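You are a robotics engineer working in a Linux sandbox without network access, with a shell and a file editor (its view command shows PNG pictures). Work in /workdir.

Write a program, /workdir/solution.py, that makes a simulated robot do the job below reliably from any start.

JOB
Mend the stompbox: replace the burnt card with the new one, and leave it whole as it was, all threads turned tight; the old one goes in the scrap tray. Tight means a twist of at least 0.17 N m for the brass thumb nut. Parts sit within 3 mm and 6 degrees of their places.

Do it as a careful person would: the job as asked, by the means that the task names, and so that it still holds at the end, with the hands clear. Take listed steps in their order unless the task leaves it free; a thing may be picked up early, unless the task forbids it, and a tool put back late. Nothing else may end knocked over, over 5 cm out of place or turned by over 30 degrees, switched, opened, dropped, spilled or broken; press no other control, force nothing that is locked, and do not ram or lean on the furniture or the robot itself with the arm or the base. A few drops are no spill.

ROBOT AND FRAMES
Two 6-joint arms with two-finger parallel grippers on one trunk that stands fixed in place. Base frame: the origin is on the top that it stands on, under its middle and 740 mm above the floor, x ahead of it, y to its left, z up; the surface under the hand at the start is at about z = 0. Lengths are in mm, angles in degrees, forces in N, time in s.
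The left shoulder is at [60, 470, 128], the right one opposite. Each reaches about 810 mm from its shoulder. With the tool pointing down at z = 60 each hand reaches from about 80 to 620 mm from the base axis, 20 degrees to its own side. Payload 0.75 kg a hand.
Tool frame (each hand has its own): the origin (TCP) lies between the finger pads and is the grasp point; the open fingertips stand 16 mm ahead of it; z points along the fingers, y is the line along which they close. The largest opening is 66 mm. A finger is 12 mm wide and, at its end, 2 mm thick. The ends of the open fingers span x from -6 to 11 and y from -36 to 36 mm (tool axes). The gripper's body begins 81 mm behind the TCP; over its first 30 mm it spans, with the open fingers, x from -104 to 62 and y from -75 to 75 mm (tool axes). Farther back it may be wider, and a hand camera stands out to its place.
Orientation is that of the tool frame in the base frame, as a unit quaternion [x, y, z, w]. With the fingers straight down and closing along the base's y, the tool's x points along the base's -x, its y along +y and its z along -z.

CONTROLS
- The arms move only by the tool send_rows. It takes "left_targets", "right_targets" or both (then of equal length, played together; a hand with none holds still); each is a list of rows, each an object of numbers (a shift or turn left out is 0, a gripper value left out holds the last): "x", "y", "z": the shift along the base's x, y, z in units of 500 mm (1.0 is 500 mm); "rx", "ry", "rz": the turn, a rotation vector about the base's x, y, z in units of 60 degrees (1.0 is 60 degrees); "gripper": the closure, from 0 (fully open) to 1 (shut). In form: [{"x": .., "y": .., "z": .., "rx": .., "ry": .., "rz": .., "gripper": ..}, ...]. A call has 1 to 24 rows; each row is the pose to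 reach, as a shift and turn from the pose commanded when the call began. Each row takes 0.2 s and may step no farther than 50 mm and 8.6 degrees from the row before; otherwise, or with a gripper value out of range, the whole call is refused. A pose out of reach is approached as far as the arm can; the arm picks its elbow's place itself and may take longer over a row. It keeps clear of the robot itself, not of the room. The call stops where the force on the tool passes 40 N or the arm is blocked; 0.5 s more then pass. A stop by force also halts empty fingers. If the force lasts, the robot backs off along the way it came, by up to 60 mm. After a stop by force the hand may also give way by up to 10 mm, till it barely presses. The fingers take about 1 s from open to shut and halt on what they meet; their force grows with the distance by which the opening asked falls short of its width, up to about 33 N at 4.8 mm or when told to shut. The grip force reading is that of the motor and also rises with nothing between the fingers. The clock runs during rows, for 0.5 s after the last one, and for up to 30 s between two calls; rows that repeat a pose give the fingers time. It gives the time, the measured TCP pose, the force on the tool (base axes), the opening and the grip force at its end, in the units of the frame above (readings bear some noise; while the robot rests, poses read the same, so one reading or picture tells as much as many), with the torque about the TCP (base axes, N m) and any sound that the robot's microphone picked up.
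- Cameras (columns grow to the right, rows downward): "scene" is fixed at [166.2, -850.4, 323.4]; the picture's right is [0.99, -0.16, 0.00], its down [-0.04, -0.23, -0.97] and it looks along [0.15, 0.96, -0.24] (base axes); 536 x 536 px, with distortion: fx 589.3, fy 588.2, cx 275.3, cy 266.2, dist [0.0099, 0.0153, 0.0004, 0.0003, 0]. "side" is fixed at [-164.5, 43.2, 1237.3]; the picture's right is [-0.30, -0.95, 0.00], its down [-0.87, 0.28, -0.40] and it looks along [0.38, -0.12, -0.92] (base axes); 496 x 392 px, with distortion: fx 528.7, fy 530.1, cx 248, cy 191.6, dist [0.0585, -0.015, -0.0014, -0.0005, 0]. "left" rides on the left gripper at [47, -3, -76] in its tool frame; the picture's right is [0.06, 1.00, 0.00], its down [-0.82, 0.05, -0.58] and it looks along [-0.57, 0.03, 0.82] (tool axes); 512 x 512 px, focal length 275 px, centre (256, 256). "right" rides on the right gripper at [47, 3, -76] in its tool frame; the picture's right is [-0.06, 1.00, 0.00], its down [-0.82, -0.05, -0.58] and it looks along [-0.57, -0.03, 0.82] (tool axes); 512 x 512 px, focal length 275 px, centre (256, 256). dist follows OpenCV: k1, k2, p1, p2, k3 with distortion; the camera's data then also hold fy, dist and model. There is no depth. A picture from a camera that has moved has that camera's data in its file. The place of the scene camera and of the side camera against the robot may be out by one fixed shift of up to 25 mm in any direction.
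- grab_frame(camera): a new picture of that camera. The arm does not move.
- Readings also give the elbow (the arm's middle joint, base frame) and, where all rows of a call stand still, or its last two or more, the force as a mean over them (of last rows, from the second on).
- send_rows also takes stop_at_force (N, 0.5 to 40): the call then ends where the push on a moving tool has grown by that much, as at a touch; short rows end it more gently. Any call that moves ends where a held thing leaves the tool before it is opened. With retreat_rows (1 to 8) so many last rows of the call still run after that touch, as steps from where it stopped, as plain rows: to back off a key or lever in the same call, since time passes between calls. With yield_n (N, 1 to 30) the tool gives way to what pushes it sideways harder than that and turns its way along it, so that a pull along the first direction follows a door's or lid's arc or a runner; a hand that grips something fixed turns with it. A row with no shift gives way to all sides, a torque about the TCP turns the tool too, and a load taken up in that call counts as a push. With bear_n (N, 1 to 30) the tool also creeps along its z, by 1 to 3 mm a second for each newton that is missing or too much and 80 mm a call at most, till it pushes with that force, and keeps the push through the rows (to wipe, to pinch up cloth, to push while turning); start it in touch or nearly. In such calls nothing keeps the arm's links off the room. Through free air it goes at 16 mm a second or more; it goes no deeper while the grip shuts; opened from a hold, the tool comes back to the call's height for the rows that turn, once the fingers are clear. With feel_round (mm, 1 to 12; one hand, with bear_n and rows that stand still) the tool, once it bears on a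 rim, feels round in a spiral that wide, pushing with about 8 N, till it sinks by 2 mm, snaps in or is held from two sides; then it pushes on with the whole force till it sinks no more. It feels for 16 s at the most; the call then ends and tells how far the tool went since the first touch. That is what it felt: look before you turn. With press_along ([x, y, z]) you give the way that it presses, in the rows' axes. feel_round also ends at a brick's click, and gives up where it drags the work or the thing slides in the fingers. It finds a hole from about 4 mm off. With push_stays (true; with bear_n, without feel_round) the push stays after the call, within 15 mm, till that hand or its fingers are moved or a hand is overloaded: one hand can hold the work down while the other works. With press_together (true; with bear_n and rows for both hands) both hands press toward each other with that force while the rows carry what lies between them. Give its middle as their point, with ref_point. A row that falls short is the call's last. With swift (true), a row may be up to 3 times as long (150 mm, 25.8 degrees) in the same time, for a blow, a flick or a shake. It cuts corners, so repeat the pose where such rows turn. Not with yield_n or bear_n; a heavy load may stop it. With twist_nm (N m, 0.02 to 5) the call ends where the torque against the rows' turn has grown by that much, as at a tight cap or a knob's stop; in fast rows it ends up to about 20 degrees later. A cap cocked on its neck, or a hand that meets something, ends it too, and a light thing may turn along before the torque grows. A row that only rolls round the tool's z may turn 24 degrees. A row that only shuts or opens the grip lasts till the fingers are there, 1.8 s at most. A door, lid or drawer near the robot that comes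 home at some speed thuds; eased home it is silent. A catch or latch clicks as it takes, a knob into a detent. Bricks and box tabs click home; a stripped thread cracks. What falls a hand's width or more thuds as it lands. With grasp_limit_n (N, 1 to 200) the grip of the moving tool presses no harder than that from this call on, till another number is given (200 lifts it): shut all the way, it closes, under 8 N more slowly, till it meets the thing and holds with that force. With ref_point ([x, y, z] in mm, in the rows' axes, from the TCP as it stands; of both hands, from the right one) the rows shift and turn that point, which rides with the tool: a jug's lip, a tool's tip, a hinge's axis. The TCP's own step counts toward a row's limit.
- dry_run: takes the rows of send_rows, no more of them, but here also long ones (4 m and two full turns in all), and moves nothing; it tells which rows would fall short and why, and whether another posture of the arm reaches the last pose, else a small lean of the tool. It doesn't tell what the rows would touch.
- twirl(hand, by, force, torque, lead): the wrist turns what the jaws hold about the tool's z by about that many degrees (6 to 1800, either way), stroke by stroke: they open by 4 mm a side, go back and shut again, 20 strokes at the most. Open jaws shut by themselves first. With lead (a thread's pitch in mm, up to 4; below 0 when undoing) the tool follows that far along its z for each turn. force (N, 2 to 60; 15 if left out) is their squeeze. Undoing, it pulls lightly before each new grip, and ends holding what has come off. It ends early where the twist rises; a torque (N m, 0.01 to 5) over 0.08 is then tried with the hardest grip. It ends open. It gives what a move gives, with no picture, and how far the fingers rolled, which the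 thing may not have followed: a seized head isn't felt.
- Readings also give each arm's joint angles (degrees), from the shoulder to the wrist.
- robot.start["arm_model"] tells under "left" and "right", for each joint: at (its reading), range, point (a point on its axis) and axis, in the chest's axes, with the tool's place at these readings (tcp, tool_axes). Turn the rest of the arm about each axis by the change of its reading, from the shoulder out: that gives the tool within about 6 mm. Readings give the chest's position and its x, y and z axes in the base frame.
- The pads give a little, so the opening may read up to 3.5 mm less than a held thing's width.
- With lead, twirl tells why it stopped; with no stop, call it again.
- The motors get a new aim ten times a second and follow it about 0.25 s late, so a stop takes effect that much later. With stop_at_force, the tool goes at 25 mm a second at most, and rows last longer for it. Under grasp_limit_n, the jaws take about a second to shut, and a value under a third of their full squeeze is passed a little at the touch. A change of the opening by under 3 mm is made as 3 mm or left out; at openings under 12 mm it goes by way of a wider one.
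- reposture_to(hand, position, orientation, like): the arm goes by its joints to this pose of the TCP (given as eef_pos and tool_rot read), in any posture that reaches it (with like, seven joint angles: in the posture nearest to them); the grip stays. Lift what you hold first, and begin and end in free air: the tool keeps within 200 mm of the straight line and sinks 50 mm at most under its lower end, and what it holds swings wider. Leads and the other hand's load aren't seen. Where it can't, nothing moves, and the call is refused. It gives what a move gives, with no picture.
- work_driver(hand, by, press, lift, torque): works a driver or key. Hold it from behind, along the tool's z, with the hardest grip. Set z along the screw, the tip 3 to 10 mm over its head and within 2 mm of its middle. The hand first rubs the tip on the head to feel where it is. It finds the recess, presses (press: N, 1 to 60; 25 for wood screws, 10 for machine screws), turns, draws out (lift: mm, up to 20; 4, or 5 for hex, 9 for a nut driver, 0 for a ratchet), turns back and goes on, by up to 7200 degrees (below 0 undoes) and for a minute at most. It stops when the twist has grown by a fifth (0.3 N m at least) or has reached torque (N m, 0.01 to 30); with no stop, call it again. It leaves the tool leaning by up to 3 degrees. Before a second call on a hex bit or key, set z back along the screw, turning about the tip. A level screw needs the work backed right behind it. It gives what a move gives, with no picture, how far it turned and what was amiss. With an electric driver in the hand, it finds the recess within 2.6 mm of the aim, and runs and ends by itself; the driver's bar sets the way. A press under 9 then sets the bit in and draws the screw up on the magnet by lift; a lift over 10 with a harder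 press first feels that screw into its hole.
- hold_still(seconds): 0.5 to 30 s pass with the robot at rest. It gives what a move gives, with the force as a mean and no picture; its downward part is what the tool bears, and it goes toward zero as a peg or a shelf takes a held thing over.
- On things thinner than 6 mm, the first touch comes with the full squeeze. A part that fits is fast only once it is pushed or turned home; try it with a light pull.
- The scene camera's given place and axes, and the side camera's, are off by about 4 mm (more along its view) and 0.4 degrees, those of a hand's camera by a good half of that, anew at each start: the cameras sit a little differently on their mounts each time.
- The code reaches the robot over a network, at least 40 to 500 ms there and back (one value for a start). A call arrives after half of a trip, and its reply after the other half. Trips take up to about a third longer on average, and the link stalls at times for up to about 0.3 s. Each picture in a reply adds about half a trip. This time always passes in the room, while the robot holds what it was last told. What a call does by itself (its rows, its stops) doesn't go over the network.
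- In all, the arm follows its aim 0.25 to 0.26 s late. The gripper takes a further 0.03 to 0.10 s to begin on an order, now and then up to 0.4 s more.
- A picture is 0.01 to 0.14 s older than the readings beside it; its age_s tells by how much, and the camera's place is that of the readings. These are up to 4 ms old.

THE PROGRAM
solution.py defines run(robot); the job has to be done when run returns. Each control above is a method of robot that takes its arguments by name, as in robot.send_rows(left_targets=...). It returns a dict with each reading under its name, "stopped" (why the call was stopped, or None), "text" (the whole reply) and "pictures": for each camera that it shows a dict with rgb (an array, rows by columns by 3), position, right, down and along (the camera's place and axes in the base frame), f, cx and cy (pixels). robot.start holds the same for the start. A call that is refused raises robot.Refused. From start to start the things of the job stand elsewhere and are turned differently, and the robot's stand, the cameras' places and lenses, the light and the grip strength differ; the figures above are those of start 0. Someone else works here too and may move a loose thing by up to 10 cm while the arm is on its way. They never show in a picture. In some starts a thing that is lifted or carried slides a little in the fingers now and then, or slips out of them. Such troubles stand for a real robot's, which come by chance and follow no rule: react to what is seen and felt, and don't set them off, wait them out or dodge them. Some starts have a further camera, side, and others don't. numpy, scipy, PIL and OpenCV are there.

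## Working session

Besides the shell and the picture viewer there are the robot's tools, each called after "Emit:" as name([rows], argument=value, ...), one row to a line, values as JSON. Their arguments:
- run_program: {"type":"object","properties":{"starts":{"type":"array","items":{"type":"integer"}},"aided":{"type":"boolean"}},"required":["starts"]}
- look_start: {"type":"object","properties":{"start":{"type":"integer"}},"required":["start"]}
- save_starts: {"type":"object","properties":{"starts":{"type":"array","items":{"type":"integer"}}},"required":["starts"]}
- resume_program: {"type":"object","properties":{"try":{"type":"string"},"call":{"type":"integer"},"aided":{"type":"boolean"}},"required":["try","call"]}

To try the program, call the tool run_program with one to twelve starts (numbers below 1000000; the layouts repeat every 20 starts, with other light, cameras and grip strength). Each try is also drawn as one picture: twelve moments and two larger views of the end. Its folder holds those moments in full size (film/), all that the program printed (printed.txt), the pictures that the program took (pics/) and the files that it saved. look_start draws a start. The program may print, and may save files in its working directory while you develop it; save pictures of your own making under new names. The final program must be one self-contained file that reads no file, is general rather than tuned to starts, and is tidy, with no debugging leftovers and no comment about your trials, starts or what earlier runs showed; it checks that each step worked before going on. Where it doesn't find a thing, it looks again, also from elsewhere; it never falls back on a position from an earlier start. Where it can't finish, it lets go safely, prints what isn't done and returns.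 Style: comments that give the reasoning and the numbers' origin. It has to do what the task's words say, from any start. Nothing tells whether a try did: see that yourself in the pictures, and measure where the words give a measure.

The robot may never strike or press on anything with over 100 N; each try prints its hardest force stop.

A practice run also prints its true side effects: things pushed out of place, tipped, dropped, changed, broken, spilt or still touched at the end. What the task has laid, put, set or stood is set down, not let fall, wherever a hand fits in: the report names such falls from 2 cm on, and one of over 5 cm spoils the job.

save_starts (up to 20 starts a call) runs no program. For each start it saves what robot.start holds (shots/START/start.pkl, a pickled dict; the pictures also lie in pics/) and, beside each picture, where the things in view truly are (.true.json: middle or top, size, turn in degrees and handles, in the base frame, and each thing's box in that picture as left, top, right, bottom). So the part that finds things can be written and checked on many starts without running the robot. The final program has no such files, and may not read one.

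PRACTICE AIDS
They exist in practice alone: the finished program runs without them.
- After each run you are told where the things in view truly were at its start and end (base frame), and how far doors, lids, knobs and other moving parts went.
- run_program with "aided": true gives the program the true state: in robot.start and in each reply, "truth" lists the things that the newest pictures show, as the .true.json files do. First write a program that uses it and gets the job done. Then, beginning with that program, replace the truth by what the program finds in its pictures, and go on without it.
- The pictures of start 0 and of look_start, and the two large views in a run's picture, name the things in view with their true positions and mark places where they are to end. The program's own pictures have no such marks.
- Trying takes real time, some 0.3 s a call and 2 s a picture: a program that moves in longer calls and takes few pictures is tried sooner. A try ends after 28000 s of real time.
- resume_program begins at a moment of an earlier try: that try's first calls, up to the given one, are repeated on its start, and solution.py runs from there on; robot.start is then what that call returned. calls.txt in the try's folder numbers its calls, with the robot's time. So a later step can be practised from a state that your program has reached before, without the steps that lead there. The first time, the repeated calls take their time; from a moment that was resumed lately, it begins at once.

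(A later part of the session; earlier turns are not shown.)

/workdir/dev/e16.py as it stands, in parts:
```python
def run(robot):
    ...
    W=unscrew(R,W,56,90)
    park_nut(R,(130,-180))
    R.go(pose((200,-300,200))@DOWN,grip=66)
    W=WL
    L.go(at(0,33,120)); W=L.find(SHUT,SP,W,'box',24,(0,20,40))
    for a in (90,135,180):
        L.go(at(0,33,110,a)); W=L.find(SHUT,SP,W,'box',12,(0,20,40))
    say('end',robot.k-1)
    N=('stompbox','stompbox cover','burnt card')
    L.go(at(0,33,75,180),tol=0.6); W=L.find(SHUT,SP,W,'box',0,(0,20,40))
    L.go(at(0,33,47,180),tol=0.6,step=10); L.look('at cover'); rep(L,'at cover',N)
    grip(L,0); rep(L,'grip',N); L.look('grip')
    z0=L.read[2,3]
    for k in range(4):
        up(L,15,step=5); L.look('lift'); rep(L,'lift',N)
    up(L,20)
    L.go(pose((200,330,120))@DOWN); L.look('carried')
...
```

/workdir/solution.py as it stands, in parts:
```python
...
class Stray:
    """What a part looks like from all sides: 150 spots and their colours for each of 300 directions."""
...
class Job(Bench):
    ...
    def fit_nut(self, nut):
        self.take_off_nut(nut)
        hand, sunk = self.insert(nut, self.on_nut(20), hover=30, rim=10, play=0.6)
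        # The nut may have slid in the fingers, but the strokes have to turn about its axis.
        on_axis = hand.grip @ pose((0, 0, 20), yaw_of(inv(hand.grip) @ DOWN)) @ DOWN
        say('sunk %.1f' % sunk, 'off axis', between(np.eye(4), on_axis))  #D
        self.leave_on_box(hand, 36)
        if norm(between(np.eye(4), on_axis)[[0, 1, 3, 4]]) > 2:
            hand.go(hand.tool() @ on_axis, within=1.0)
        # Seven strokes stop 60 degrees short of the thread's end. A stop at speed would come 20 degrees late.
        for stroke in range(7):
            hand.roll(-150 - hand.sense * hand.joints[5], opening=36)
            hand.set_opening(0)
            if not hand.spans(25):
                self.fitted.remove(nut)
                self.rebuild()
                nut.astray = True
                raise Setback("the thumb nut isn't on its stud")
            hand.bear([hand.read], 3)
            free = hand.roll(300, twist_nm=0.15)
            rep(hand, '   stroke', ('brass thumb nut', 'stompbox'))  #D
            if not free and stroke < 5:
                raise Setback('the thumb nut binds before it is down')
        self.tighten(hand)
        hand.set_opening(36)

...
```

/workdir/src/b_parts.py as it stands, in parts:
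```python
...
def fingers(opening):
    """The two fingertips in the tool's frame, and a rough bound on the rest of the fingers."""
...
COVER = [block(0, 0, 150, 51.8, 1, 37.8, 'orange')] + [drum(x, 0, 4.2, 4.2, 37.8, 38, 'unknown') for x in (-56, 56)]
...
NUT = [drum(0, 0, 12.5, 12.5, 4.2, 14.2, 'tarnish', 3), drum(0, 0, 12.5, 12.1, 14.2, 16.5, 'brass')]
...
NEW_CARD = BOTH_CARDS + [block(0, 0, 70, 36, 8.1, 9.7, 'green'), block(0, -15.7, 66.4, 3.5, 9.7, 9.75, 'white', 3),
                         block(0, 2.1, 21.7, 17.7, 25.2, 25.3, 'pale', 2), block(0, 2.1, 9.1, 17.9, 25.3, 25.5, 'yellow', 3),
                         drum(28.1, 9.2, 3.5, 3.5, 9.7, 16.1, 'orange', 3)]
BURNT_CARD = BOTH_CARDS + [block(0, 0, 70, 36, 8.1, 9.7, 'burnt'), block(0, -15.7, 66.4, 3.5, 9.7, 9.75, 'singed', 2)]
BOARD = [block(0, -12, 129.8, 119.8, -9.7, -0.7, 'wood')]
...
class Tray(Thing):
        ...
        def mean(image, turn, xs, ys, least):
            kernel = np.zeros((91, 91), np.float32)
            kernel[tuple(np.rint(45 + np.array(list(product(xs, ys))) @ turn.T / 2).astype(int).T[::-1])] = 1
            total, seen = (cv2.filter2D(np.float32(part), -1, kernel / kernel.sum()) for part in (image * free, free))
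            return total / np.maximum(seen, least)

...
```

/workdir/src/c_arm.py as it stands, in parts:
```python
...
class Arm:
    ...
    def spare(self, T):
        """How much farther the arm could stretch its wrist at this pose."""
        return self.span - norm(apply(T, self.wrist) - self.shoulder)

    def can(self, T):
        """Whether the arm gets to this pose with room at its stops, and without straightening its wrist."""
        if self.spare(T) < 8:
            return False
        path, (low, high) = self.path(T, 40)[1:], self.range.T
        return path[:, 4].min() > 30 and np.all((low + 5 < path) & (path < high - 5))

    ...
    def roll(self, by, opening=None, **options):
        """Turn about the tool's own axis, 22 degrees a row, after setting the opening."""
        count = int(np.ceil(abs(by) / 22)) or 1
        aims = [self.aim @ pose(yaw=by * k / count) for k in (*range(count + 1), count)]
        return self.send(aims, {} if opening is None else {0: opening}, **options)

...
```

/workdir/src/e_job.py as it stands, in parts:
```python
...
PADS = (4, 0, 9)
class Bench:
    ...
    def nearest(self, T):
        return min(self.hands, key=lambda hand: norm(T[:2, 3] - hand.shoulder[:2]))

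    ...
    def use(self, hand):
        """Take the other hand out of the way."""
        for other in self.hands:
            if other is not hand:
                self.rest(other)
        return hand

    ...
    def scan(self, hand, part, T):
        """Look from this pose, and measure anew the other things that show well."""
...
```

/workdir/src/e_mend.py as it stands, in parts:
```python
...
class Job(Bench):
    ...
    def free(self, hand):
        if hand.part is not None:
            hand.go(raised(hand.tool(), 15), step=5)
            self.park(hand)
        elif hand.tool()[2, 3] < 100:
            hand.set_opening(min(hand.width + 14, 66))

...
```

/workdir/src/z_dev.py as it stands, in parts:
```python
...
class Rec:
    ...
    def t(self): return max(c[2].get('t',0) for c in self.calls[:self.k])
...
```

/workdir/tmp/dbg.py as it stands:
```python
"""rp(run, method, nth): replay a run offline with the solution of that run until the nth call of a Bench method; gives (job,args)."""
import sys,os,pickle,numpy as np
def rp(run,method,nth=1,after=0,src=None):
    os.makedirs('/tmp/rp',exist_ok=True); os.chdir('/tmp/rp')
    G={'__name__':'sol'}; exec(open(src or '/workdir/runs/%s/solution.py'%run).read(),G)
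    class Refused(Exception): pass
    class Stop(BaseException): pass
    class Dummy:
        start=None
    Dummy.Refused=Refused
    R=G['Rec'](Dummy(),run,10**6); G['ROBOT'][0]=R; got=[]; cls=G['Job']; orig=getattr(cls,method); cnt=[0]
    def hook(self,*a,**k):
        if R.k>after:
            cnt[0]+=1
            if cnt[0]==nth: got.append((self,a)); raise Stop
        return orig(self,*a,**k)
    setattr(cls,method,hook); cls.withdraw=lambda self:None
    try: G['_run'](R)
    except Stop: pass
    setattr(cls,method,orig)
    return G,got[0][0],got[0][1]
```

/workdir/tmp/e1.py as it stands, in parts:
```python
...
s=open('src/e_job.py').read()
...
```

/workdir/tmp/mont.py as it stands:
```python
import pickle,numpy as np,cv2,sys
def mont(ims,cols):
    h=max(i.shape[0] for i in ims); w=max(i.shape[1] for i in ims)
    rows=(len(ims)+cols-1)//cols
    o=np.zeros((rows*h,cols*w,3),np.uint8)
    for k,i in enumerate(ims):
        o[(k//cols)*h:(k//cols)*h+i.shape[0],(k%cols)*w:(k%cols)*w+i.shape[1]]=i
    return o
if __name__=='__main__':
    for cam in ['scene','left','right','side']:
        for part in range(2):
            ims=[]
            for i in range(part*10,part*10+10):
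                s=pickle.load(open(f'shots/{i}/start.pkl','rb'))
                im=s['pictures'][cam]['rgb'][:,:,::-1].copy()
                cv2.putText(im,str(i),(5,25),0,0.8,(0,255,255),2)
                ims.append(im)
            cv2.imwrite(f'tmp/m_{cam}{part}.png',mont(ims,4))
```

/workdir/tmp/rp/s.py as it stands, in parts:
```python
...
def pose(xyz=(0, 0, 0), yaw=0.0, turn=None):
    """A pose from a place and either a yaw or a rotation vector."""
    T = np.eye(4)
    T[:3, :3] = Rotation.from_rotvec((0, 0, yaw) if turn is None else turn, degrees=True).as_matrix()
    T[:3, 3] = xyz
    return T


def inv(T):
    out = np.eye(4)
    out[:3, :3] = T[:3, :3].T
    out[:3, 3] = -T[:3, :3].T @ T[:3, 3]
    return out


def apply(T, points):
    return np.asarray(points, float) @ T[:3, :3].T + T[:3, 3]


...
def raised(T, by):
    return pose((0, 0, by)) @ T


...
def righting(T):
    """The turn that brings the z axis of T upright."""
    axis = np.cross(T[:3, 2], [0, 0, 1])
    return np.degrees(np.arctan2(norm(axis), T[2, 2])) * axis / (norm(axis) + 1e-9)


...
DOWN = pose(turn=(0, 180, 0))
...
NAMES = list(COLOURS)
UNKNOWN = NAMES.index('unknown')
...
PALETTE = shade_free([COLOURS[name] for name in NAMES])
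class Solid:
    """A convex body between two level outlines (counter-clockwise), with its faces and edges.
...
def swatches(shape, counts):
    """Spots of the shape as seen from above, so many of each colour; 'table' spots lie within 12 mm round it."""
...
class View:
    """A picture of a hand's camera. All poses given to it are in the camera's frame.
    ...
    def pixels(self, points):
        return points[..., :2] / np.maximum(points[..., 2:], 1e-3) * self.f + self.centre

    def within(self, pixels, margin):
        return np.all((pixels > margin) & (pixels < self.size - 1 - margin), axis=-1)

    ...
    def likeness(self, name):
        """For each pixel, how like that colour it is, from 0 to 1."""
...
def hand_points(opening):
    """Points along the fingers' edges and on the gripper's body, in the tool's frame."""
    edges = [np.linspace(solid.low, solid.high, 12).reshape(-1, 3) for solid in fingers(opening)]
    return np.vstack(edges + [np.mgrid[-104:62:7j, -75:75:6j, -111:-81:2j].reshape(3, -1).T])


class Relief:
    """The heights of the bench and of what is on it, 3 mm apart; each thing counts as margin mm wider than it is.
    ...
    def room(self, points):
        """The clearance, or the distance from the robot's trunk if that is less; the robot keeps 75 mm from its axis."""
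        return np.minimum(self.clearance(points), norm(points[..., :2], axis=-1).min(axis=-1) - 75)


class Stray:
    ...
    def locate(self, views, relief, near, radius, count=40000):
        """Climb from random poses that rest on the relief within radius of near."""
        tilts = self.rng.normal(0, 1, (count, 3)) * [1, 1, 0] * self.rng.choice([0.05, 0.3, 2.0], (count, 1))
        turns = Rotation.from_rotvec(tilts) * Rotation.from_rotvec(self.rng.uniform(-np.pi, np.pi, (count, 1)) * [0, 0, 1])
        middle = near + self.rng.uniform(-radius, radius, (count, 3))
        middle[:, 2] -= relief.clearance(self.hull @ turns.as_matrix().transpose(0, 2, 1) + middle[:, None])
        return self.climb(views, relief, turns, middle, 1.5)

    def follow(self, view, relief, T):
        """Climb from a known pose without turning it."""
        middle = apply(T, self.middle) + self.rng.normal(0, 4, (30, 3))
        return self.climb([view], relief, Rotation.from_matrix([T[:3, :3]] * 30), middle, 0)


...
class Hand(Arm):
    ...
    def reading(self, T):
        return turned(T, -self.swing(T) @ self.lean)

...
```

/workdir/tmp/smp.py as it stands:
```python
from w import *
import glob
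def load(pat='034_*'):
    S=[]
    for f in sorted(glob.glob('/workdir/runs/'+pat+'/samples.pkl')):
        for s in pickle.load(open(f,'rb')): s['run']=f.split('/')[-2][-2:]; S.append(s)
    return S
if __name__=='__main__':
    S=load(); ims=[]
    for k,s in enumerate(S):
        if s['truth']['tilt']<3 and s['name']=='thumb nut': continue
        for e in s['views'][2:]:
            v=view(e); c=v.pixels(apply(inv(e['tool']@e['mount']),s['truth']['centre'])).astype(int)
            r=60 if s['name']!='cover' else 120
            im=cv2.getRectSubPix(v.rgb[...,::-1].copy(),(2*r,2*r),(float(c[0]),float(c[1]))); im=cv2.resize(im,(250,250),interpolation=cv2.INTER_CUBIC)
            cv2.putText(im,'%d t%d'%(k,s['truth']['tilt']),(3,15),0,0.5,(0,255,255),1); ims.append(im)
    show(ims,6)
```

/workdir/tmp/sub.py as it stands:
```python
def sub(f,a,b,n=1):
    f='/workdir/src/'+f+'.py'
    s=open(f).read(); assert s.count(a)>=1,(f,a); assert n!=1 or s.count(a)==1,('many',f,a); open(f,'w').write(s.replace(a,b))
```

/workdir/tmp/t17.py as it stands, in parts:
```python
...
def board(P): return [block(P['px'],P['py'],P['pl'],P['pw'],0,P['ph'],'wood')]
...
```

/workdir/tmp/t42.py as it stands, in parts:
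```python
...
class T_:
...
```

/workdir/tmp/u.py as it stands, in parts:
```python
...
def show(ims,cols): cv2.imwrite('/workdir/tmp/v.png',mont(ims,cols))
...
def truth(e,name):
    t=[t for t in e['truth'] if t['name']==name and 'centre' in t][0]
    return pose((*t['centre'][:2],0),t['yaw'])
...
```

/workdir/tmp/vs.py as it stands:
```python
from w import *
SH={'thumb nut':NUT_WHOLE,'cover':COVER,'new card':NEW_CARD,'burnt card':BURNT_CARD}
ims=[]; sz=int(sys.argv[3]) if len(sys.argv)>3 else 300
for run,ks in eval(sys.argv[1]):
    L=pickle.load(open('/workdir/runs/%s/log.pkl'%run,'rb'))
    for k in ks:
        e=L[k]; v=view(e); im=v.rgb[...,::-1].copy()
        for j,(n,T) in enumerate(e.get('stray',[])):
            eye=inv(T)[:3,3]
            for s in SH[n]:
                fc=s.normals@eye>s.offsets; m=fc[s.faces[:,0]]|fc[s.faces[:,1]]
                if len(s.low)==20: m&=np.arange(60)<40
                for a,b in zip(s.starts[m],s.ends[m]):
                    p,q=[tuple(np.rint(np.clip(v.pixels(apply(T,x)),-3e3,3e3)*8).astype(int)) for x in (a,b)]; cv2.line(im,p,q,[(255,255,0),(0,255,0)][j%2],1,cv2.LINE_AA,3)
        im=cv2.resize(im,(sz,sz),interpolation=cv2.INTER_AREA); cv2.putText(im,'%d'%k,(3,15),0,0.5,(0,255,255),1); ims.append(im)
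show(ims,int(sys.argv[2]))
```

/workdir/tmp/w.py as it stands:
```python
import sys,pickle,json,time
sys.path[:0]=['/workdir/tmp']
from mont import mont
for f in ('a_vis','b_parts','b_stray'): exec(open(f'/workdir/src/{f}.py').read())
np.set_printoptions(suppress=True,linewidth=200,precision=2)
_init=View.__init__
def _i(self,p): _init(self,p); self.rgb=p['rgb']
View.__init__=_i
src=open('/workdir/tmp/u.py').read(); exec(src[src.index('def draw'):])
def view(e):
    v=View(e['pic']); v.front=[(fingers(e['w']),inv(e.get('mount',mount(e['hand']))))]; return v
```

```bash
cd /workdir/tmp && cat > t51.py <<'E'
from dbg import rp
import pickle
G,job,(hand,part)=rp('038_start21','any_grip',1,180); globals().update({k:v for k,v in G.items() if not k.startswith('__')})
relief=job.relief(part,3); print(job.back,part.pose.round(2),hand.side)
rows=[]
for rank,(point,closing,width) in enumerate(part.grips):
    frame=pose(point); frame[:3,:3]=np.roll(np.linalg.svd([closing])[2],1,axis=0).T; frame[:3,0]=np.cross(frame[:3,1],frame[:3,2])
    points=np.vstack([hand_points(width+5),hand_points(min(width+14,66))])
    for pitch,yaw in product(range(0,360,10),(0,180)):
        tool=frame@pose(turn=(0,pitch,0))@pose(yaw=yaw)@pose(np.negative(PADS)); T=part.pose@tool
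        tilt=np.degrees(np.arccos(-T[2,2]))
        if tilt>51 or rank not in(0,1,3,4): continue
        hit=any(np.any(np.all(apply(tool,points)@s.normals.T<s.offsets+1.3,axis=1)) for s in part.whole)
        clear=min(relief.room(apply(T,points-(0,0,b))) for b in (0,15,30,45))
        if yaw==0 and pitch%20==0: print(point,pitch,yaw,'tilt %.0f'%tilt,hit,'clear %.0f'%clear,'spare %.0f'%hand.spare(hand.reading(T)),hand.can(hand.reading(T)))
E
python t51.py
```

```text
Setback: the thumb nut slipped out of the fingers.
Setback: the thumb nut slipped out of the fingers.
Setback: the cover slipped out of the fingers.
Not done: take off the cover; put the burnt card in the tray; plug in the new card; put the cover back; tighten the first nut; tighten the second nut; see that the burnt card is still in the tray.
508.1070122958494 [[ -0.18   0.91   0.37 431.66]
 [ -0.98  -0.17  -0.06  19.63]
 [  0.01  -0.37   0.93  18.12]
 [  0.     0.     0.     1.  ]] left
(0, 0, 29) 60 0 tilt 36 False clear 11 spare -110 False
(0, 0, 29) 80 0 tilt 24 False clear -1 spare -77 False
(0, 0, 29) 100 0 tilt 24 False clear -14 spare -36 False
(0, 0, 29) 120 0 tilt 37 False clear -30 spare 9 True
(-25, 0, 29) 60 0 tilt 36 False clear 6 spare -94 False
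(-25, 0, 29) 80 0 tilt 24 False clear -5 spare -62 False
(-25, 0, 29) 100 0 tilt 24 False clear -18 spare -23 False
(-25, 0, 29) 120 0 tilt 37 False clear -34 spare 20 True
(-55, 0, 29) 60 0 tilt 36 False clear -2 spare -75 False
(-55, 0, 29) 80 0 tilt 24 False clear -13 spare -46 False
(-55, 0, 29) 100 0 tilt 24 False clear -26 spare -9 False
(-55, 0, 29) 120 0 tilt 37 False clear -43 spare 32 True
(55, 0, 29) 60 0 tilt 36 False clear 21 spare -148 False
(55, 0, 29) 80 0 tilt 24 False clear 16 spare -111 False
(55, 0, 29) 100 0 tilt 24 False clear -1 spare -66 False
(55, 0, 29) 120 0 tilt 37 False clear -17 spare -18 False
```

```bash
cd /workdir/tmp && cat > t52.py <<'E'
from dbg import rp
G,job,(part,stray)=rp('038_start24','find_stray',1,320); globals().update({k:v for k,v in G.items() if not k.startswith('__')})
x,y=part.pose[:2,3]; spot=np.array([x,y,0]); hand=job.use(job.nearest(pose(spot))); view=job.scan(hand,part,raised(pose(spot),200)@DOWN)
relief=job.relief(part,3); print([ (t.name,t.pose[:3,3].round()) for t in relief.things], spot, relief.floor)
votes,depth=stray.votes(view,relief)
T=job.board.pose@pose((0,0,0))
c=view.pixels(apply(inv(view.pose)@T,(22,0,9.7))).astype(int); print(c, view.smooth[c[1],c[0]], view.likeness('green')[c[1],c[0]], votes[NAMES.index('green'),c[1],c[0]], view.likeness('wood')[c[1],c[0]],depth[c[1]//8,c[0]//8])
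print(stray.follow(view,relief,T))
for i in range(3):
    T,v=stray.locate([view],relief,spot,130); print(v,T[:3,3])
import cv2
im=np.hstack([np.clip(votes[NAMES.index(n)]*200+128,0,255) for n in ('green','black','white')]).astype(np.uint8); cv2.imwrite('/workdir/tmp/v.png',cv2.resize(im,None,fx=.7,fy=.7))
E
python t52.py
```

```text
Setback: the thumb nut slipped out of the fingers.
Setback: the thumb nut slipped out of the fingers.
Setback: the thumb nut doesn't stand where it was set down.
Setback: the cover slipped out of the fingers.
Setback: the new card slipped out of the fingers.
Not done: plug in the new card; put the cover back; tighten the first nut; tighten the second nut; see that the burnt card is still in the tray.
[('stompbox', array([163.,  21.,   1.])), ('spares board', array([297., 208.,  10.])), ('scrap tray', array([ 312., -192.,    0.])), ('burnt card', array([ 313., -186.,    3.])), ('cover', array([ 60., 239.,   1.])), ('thumb nut', array([131., 181.,   3.])), ('thumb nut', array([322.,   5.,   3.]))] [299.6  207.42   0.  ] 1.497357727089188
[231 121] [54.42 97.16 45.14] 0.02648869833606482 -0.4235113 0.0 239.70902673891985
(array([[ -0.07,   1.  ,   0.  , 303.23],
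       [ -1.  ,  -0.07,   0.  , 206.58],
       [  0.  ,  -0.  ,   1.  ,  -0.88],
       [  0.  ,   0.  ,   0.  ,   1.  ]]), np.float32(0.06928118))
0.16693076 [296.41 206.39   5.98]
0.06642544 [214.56 109.88  30.75]
0.067933075 [202.11 279.43  16.31]
```

```bash
cd /workdir/tmp && cat > t53.py <<'E'
from w import *
import glob
SH={'new card':(NEW_CARD,dict(green=60)),'cover':(COVER,dict(orange=60)),'thumb nut':(NUT,dict(brass=40)),'burnt card':(BURNT_CARD,dict(burnt=60)),'spares board':(BOARD,dict(wood=60))}
SP={n:swatches(s,c) for n,(s,c) in SH.items()}
rows=[]
for f in sorted(glob.glob('/workdir/runs/03[2-8]*/log.pkl')):
    L=pickle.load(open(f,'rb')); cnt={}
    for k,e in enumerate(L):
        for name,T,share,dbg,prior in e['fits']:
            if name not in SH or share<0.7 or norm(T[:3,3])<120: continue
            cnt[name]=cnt.get(name,0)+1
            if cnt[name]>3: continue
            v=view(e); free=v.clear(); lg=v.logs[::4,::4][free[::4,::4]]
            m=PALETTE[0]
            for r in (0.2,0.12,0.08):
                sel=(norm((lg-m)[:,:2],axis=1)<r)&(np.abs(lg[:,2]-PALETTE[0,2])<0.35); m=np.median(lg[sel],axis=0) if sel.sum()>200 else m
            (c,pts),=SP[name].items(); px=v.pixels(apply(T,pts)); px=px[v.within(px,2)].astype(int); px=px[free[px[:,1],px[:,0]]]
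            if len(px)<15: continue
            rows.append((f.split('/')[-2],c,np.median(v.logs[px[:,1],px[:,0]],axis=0)-PALETTE[NAMES.index(c)],m-PALETTE[0],np.median(v.likeness(c)[px[:,1],px[:,0]])))
pickle.dump(rows,open('hue.pkl','wb'))
for c in ('green','orange','brass','burnt','wood'):
    d=np.array([r[2] for r in rows if r[1]==c]); w=np.array([r[3] for r in rows if r[1]==c]); lk=np.array([r[4] for r in rows if r[1]==c])
    print(c,len(d),'mean',d.mean(0),'sd',d.std(0),'max',np.abs(d).max(0),'| balanced mean',(d-w).mean(0),'sd',(d-w).std(0),'max',np.abs(d-w-(d-w).mean(0)).max(0),'| like pct',np.percentile(lk,[2,10,30]))
w=np.array([r[3] for r in rows]); print('table',w.mean(0),w.std(0),w.min(0),w.max(0))
E
python t53.py
```

```text
green 77 mean [0.17 0.04 0.09] sd [0.08 0.05 0.1 ] max [0.35 0.17 0.28] | balanced mean [0.17 0.04 0.01] sd [0.08 0.03 0.1 ] max [0.16 0.08 0.26] | like pct [0.   0.19 0.51]
orange 55 mean [-0.02 -0.05 -0.01] sd [0.03 0.09 0.11] max [0.1  0.27 0.34] | balanced mean [-0.02 -0.04 -0.05] sd [0.03 0.09 0.07] max [0.07 0.19 0.18] | like pct [0.81 1.   1.  ]
brass 59 mean [-0.01 -0.02 -0.05] sd [0.03 0.06 0.15] max [0.07 0.16 0.36] | balanced mean [ 0.   -0.02 -0.1 ] sd [0.02 0.03 0.16] max [0.03 0.08 0.37] | like pct [1. 1. 1.]
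burnt 23 mean [-0.03 -0.07  0.04] sd [0.02 0.05 0.1 ] max [0.08 0.17 0.24] | balanced mean [-0.02 -0.07  0.  ] sd [0.01 0.03 0.05] max [0.02 0.06 0.08] | like pct [0.46 0.91 1.  ]
wood 18 mean [-0.02 -0.06 -0.02] sd [0.03 0.08 0.08] max [0.09 0.25 0.15] | balanced mean [-0.02 -0.05 -0.12] sd [0.02 0.05 0.08] max [0.04 0.13 0.17] | like pct [0.49 0.85 1.  ]
table [-0.01 -0.    0.06] [0.02 0.04 0.09] [-0.06 -0.12 -0.17] [0.05 0.07 0.23]
```

```bash
cd /workdir/tmp && python vs.py "[('038_start27',[47,48,50,57,60,52])]" 3 400
```

```text
(no output)
```

View /workdir/tmp/v.png

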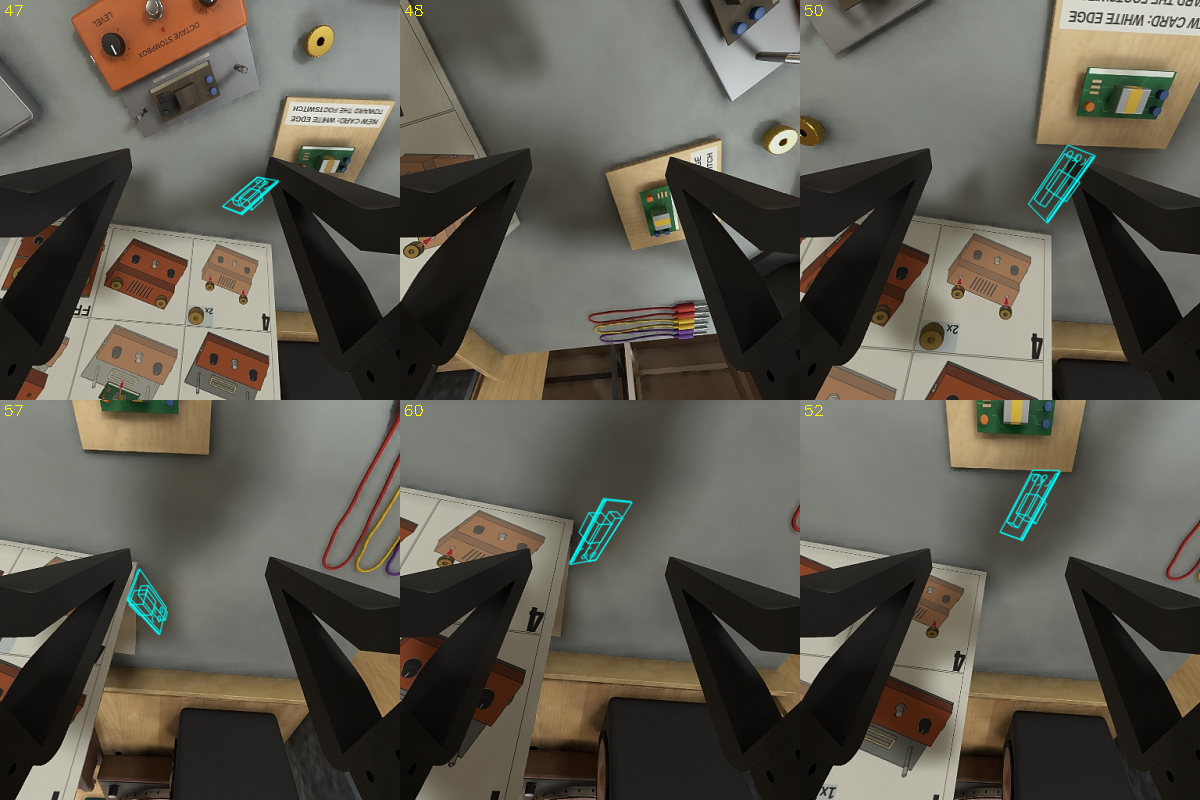

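```bash
cd /workdir/tmp && cat > dump.py <<'E'
"""Replays a run with its own solution.py and records every Stray.locate with the truth."""
import sys,os,pickle,numpy as np
run=sys.argv[1]; os.makedirs('/tmp/rp'+run,exist_ok=True); os.chdir('/tmp/rp'+run)
G={'__name__':'sol'}; exec(open('/workdir/runs/%s/solution.py'%run).read(),G)
class Refused(Exception): pass
class Dummy: start=None
Dummy.Refused=Refused
R=G['Rec'](Dummy(),run,10**6); G['ROBOT'][0]=R; out=[]; cur={}
V=G['View']; vi=V.__init__
def init(s,p): vi(s,p); s.pic=p
V.__init__=init
J=G['Job']; fs=J.find_stray
def find(job,part,stray): cur.update(job=job,part=part,lost=part.pose.copy(),n=cur.get('n',0)+1); return fs(job,part,stray)
J.find_stray=find
S=G['Stray']; lo=S.locate
def locate(s,views,relief,near,radius,*a):
    part=cur['part']; nm={'cover':'stompbox cover','thumb nut':'brass thumb nut'}.get(part.name,part.name); tr=[]
    for c in R.calls[R.k-1::-1][:8]+R.calls[R.k:R.k+12]:
        tr=[t for t in c[2].get('truth',[]) if t['name']==nm and 'centre' in t]
        if tr: break
    oth=[t.pose[:3,3] for t in relief.things if t.name==part.name]+[(cur['job'].box.pose@cur['job'].seats[n])[:3,3] for n in cur['job'].fitted if n.name==part.name]
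    tr=[t for t in tr if all(np.linalg.norm((t['centre']-o)[:2])>22 for o in oth)] or [None]
    res=lo(s,views,relief,near,radius,*a)
    out.append(dict(run=run,call=R.k,n=cur['n'],name=part.name,lost=cur['lost'],near=near,radius=radius,truth=tr[0],floor=relief.floor,back=relief.back,old=res,
        things=[(t.name,[(x.low,x.high,G['NAMES'][x.colour],x.scope) for x in t.shape],t.pose) for t in relief.things],
        views=[dict(pic=v.pic,pose=v.pose,w=2*abs(v.front[0][0][1].high[:,1]).min(),mount=G['inv'](v.front[0][1])) for v in views]))
    return res
S.locate=locate
try: G['_run'](R)
except BaseException as e: print(run,'ended',repr(e)[:80])
os.makedirs('/workdir/tmp/ds',exist_ok=True); pickle.dump(out,open('/workdir/tmp/ds/%s.pkl'%run,'wb')); print(run,len(out))
E
export OMP_NUM_THREADS=1 OPENBLAS_NUM_THREADS=1; ls ../runs | grep "^03[678]" | timeout 560 xargs -P2 -n1 python dump.py 2>&1 | grep "^03"
```

```text
036_start25 16
036_start24 39
036_start26 18
038_start21 18
037_start26 22
038_start24 ended AssertionError((422, 'send_rows', 'reposture_to'))
038_start24 36
038_start27 20
```

```bash
cd /workdir && cat > tmp/e3.py <<'E'
from sub import sub
sub('a_vis',"'green': (36, 76, 42)","'green': (47, 85, 47)")
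sub('a_vis',"('white', 'burnt')","('white', 'cream', 'burnt')")
sub('a_vis',"from scipy.spatial.transform import Rotation","from scipy.spatial import KDTree\nfrom scipy.spatial.transform import Rotation")
sub('b_stray','''    """What a part looks like from all sides: 150 spots and their colours for each of 300 directions."""''',
'''    """What a part looks like from each of 300 directions: 130 spots with their colours, and 40 spots just round it.

    These must not show the part's main colour, which tells it from a large, soft shadow.
    """''')
sub('b_stray',"* 2 - 1) * self.size\n","* 2 - 1) * 1.2 * self.size\n")
sub('b_stray','''            hits = np.resize(np.flatnonzero(depth < 1e6), 150)
            spots.append(eyes[hits] - depth[hits, None] * direction - self.middle)
            colours.append(colour[hits])
            areas.append(np.mean(depth < 1e6))
''','''            hits = np.flatnonzero(depth < 1e6)
            gap, nearest = KDTree(square[hits]).query(square)
            chosen = np.r_[np.resize(hits, 130), np.resize(np.flatnonzero(np.abs(gap / self.size - 0.16) < 0.04), 40)]
            spots.append(eyes[chosen] - depth[hits[nearest[chosen]], None] * direction - self.middle)
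            colours.append(colour[chosen])
            areas.append(len(hits))
''')
sub('b_stray','''        self.hull = np.vstack(spots)[np.argmax(np.vstack(spots) @ self.directions[::5].T, axis=0)]
''','''        self.hull = corners[np.argmax(corners @ self.directions[::5].T, axis=0)] - self.middle
''')
sub('b_stray','''        for colour in set(self.colours.ravel()) - {UNKNOWN}:
            votes[colour] = (view.likeness(NAMES[colour]) - known) * free
''','''        for colour in set(self.colours.ravel()) - {0, UNKNOWN}:
            votes[colour] = (view.likeness(NAMES[colour]) - known) * free
        votes[0] = -RING * np.maximum(votes[np.bincount(self.colours[:, :130].ravel()).argmax()], 0)
''')
sub('b_stray',"means.append(vote.mean(axis=1))","means.append(vote.sum(axis=1) / 130)")
sub('b_stray',"class Stray:","RING = 3\nclass Stray:")
E
PYTHONPATH=tmp python tmp/e3.py; cd tmp; cat > t54.py <<'E'
import os,glob
from w import *
from smp import load
from t42 import SH,T_,scene
def say(*a): pass
def entries():
    for f in sorted(glob.glob('/workdir/tmp/ds/*.pkl')):
        for e in pickle.load(open(f,'rb')):
            if e['truth'] is None: continue
            e['tag']='%s%s:%d'%(e['run'][1:3],e['run'][9:],e['call']); yield e
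    for k,s in enumerate(load()):
        th=[('stompbox',s['boxshape'],s['box'])]+[(n,[(x.low,x.high,NAMES[x.colour],x.scope) for x in (SH[n] if n!='thumb nut' else NUT)],p) for n,p in s['things'] if n!='stompbox']
        for js,r in (((0,),130),((2,3,4),30)):
            yield dict(tag='s%d'%k,name=s['name'],truth=s['truth'],lost=s['last'],near=s['last'][:3,3]*[1,1,0] if r>50 else np.array(s['truth']['centre']),radius=r,floor=s['box'][2,3],back=max(425,s['box'][0,3]+124),things=th,
                views=[dict(pic=s['views'][j]['pic'],w=s['views'][j]['w'],mount=s['views'][j]['mount'],pose=s['views'][j]['tool']@s['views'][j]['mount']) for j in js],old=(None,0))
def build(e):
    vs=[]
    for x in e['views']:
        v=View(x['pic']); v.front=[(fingers(x['w']),inv(x['mount']))]; v.pose=x['pose']; vs.append(v)
    return vs,Relief([T_([Solid(*q) for q in sh],p) for n,sh,p in e['things']],e['floor'],e['back'],3)
ST={}
def stray(n):
    if n not in ST: ST[n]=Stray(SH[n])
    return ST[n]
if __name__=='__main__':
    import w
    w.RING=float(os.environ.get('RING',3))
    for e in entries():
        if not eval(sys.argv[1]): continue
        vs,rl=build(e); st=stray(e['name']); t0=time.time()
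        T,m=st.locate(vs,rl,e['near'],e['radius'],40000 if e['radius']>50 else 20000)
        d=apply(T,st.middle)-e['truth']['centre']; far=norm((e['near']-e['truth']['centre'])[:2])
        print('%-9s %-5s %s far %3.0f t%-3d | %.2f (%.2f) err %3.0f z %3.0f t%-3.0f'%(e['tag'],e['name'][:5],'C' if e['radius']>50 else 'c',far,e['truth']['tilt'],m,e['old'][1],norm(d[:2]),d[2],norm(righting(T))),flush=True)
E
export OMP_NUM_THREADS=1 OPENBLAS_NUM_THREADS=1; (python t54.py "e['name']=='burnt card'" > o1.txt &  python t54.py "e['name']=='new card' and e['tag'][:4]!='3624'" > o2.txt; wait); cat o1.txt o2.txt
```

```text
3625:187  burnt C far  21 t105 | 0.27 (0.28) err  98 z  27 t80 
3625:193  burnt c far  96 t105 | 0.04 (0.05) err  98 z   0 t102
3625:196  burnt C far  74 t105 | 0.24 (0.17) err  13 z  18 t123
3625:203  burnt c far   7 t105 | 0.19 (0.18) err  11 z  -6 t112
3625:251  burnt C far  10 t32  | 0.31 (0.30) err   6 z   2 t30 
3625:258  burnt c far  10 t32  | 0.29 (0.27) err   8 z  -4 t28 
3625:277  burnt C far  11 t0   | 0.38 (0.39) err   7 z   4 t10 
3625:284  burnt c far   7 t0   | 0.37 (0.37) err   8 z  -5 t12 
3827:293  burnt C far   4 t8   | 0.23 (0.24) err 136 z  20 t94 
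3827:300  burnt c far 137 t8   | 0.21 (0.24) err 197 z  17 t103
3827:313  burnt C far 224 t8   | 0.22 (0.25) err 244 z  18 t133
3827:320  burnt c far 249 t8   | 0.21 (0.21) err 258 z  -1 t139
3827:335  burnt C far 290 t8   | 0.26 (0.30) err 302 z  58 t96 
3827:342  burnt c far 308 t8   | 0.21 (0.26) err 299 z  30 t131
3827:344  burnt C far 280 t8   | 0.27 (0.26) err 251 z  16 t105
3827:351  burnt c far 247 t8   | 0.21 (0.20) err 260 z  -0 t141
3827:367  burnt C far 298 t8   | 0.29 (0.36) err 302 z  58 t116
3827:374  burnt c far 306 t8   | 0.24 (0.24) err 300 z  30 t127
3827:381  burnt C far 279 t8   | 0.25 (0.26) err 271 z  14 t132
3827:388  burnt c far 269 t8   | 0.19 (0.19) err 264 z   3 t125
3827:403  burnt C far 299 t8   | 0.24 (0.32) err 306 z  68 t113
3827:410  burnt c far 303 t8   | 0.23 (0.28) err 299 z  36 t128
s6        burnt C far  31 t174 | 0.27 (0.00) err   4 z  -8 t174
s6        burnt c far   0 t174 | 0.43 (0.00) err   6 z  -4 t168
3625:385  new c C far  17 t32  | 0.19 (0.21) err   5 z  -1 t4  
3625:392  new c c far   6 t32  | 0.27 (0.20) err   6 z   5 t29 
3625:412  new c C far  11 t11  | 0.30 (0.26) err   5 z  13 t17 
3625:418  new c c far   5 t11  | 0.30 (0.25) err   4 z  -1 t10 
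3625:436  new c C far  12 t32  | 0.25 (0.22) err   6 z  -4 t21 
3625:443  new c c far   6 t32  | 0.23 (0.23) err   4 z   2 t21 
3626:233  new c C far  79 t180 | 0.51 (0.48) err   4 z  -6 t169
3626:240  new c c far   5 t180 | 0.43 (0.49) err   3 z   3 t176
3626:242  new c C far   3 t180 | 0.42 (0.53) err   5 z   5 t163
3626:249  new c c far   2 t180 | 0.40 (0.48) err   3 z   2 t177
3626:251  new c C far   4 t180 | 0.42 (0.50) err   2 z   1 t172
3626:258  new c c far   3 t180 | 0.42 (0.48) err   3 z   5 t176
3626:260  new c C far   3 t180 | 0.40 (0.50) err   2 z   1 t174
3626:267  new c c far   2 t180 | 0.40 (0.48) err   3 z  -2 t178
3626:269  new c C far   4 t180 | 0.40 (0.49) err   5 z   8 t159
3626:276  new c c far   2 t180 | 0.39 (0.49) err   4 z   2 t177
3626:278  new c C far   3 t180 | 0.40 (0.53) err   2 z   3 t173
3626:285  new c c far   2 t180 | 0.43 (0.49) err   4 z   3 t176
3626:287  new c C far   3 t180 | 0.40 (0.53) err   3 z  -2 t173
3626:294  new c c far   2 t180 | 0.43 (0.48) err   4 z   4 t175
3726:233  new c C far  79 t180 | 0.49 (0.49) err   5 z   5 t163
3726:240  new c c far   4 t180 | 0.42 (0.50) err   4 z   4 t173
3726:286  new c C far  20 t114 | 0.14 (0.34) err   6 z   5 t94 
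3726:292  new c c far   3 t114 | 0.22 (0.34) err   4 z  -1 t110
3726:312  new c C far   2 t114 | 0.05 (0.32) err  97 z  17 t29 
3726:318  new c c far   3 t114 | 0.23 (0.34) err   4 z  -5 t106
3726:365  new c C far  17 t0   | 0.26 (0.34) err   6 z  -2 t11 
3726:371  new c c far   5 t0   | 0.25 (0.32) err   5 z   1 t1  
3824:331  new c C far   5 t20  | 0.05 (0.07) err 125 z   3 t4  
3824:333  new c C far 118 t20  | 0.21 (0.19) err 264 z  22 t99 
3824:340  new c c far 264 t20  | 0.11 (0.14) err 288 z  12 t80 
3824:342  new c C far 110 t20  | 0.04 (0.07) err 126 z   3 t4  
3824:344  new c C far 117 t20  | 0.05 (0.07) err 189 z  30 t8  
3824:346  new c C far 111 t20  | 0.06 (0.09) err  22 z  -6 t17 
3824:348  new c C far 144 t20  | 0.05 (0.07) err 125 z  12 t27 
3824:351  new c C far 219 t20  | 0.16 (0.14) err 311 z  31 t72 
3824:357  new c c far 310 t20  | 0.11 (0.09) err 351 z   4 t109
3824:360  new c C far   5 t20  | 0.05 (0.07) err 121 z   4 t6  
3824:362  new c C far 118 t20  | 0.20 (0.23) err 266 z  22 t104
3824:370  new c c far 265 t20  | 0.13 (0.15) err 284 z  21 t74 
3824:372  new c C far 110 t20  | 0.05 (0.07) err 106 z  10 t23 
3824:374  new c C far 117 t20  | 0.05 (0.07) err 192 z  20 t5  
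3824:376  new c C far 111 t20  | 0.05 (0.07) err  14 z   9 t19 
3824:378  new c C far 144 t20  | 0.05 (0.07) err 119 z  12 t30 
3824:381  new c C far 219 t20  | 0.16 (0.06) err 312 z  31 t70 
3824:384  new c C far   5 t20  | 0.05 (0.07) err 105 z   6 t13 
3824:386  new c C far 118 t20  | 0.19 (0.23) err 266 z  17 t102
3824:393  new c c far 265 t20  | 0.11 (0.11) err 283 z  14 t79 
3824:395  new c C far 110 t20  | 0.05 (0.08) err 103 z   7 t30 
3824:397  new c C far 117 t20  | 0.05 (0.07) err 189 z  26 t3  
3824:399  new c C far 111 t20  | 0.06 (0.07) err  14 z  -9 t28 
3824:401  new c C far 144 t20  | 0.04 (0.07) err 121 z   8 t17 
3824:404  new c C far 219 t20  | 0.17 (0.15) err 311 z  37 t64 
3824:410  new c c far 313 t20  | 0.11 (0.09) err 360 z  17 t109
3824:413  new c C far   5 t20  | 0.05 (0.07) err 110 z   6 t13 
3824:415  new c C far 118 t20  | 0.17 (0.19) err 268 z  22 t104
s2        new c C far  43 t32  | 0.23 (0.00) err  13 z  15 t122
s2        new c c far   0 t32  | 0.26 (0.00) err   3 z  -2 t17 
s7        new c C far  46 t0   | 0.19 (0.00) err  93 z  11 t107
s7        new c c far   0 t0   | 0.31 (0.00) err   7 z   1 t3  
s10       new c C far  46 t37  | 0.13 (0.00) err   4 z   2 t12 
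s10       new c c far   0 t37  | 0.29 (0.00) err   2 z   1 t38 
s14       new c C far  32 t0   | 0.13 (0.00) err 106 z  33 t79 
s14       new c c far   0 t0   | 0.24 (0.00) err   2 z  11 t12 
s18       new c C far  25 t10  | 0.31 (0.00) err   6 z  -4 t8  
s18       new c c far   0 t10  | 0.25 (0.00) err   2 z  -1 t9  
s22       new c C far   4 t12  | 0.40 (0.00) err   7 z  -2 t13 
s22       new c c far   0 t12  | 0.37 (0.00) err   6 z   2 t11 
```

```bash
cd /workdir/tmp && cat > t55.py <<'E'
from t54 import *
ims=[]
for e in entries():
    if e['tag'] in sys.argv[1].split() and (e['radius']>50 or e['tag'][0]!='s'):
        vs,rl=build(e); st=stray(e['name']); v=vs[0]; votes,_=st.votes(v,rl); own='green' if e['name']=='new card' else 'burnt' if e['name']=='burnt card' else 'brass' if 'nut' in e['name'] else 'orange'
        g=lambda a:cv2.cvtColor(np.clip(a*250+115,0,255).astype(np.uint8),cv2.COLOR_GRAY2BGR)
        ims+=[cv2.resize(x[:330],(342,220),interpolation=cv2.INTER_AREA) for x in (v.rgb[...,::-1].copy(),g(v.likeness(own)-0.45),g(votes[NAMES.index(own)]),g(votes[NAMES.index('black')]))]
show(ims,4)
E
python t55.py "3824:331 3726:312 s14 3827:293 3625:187"
```

```text
(no output)
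```

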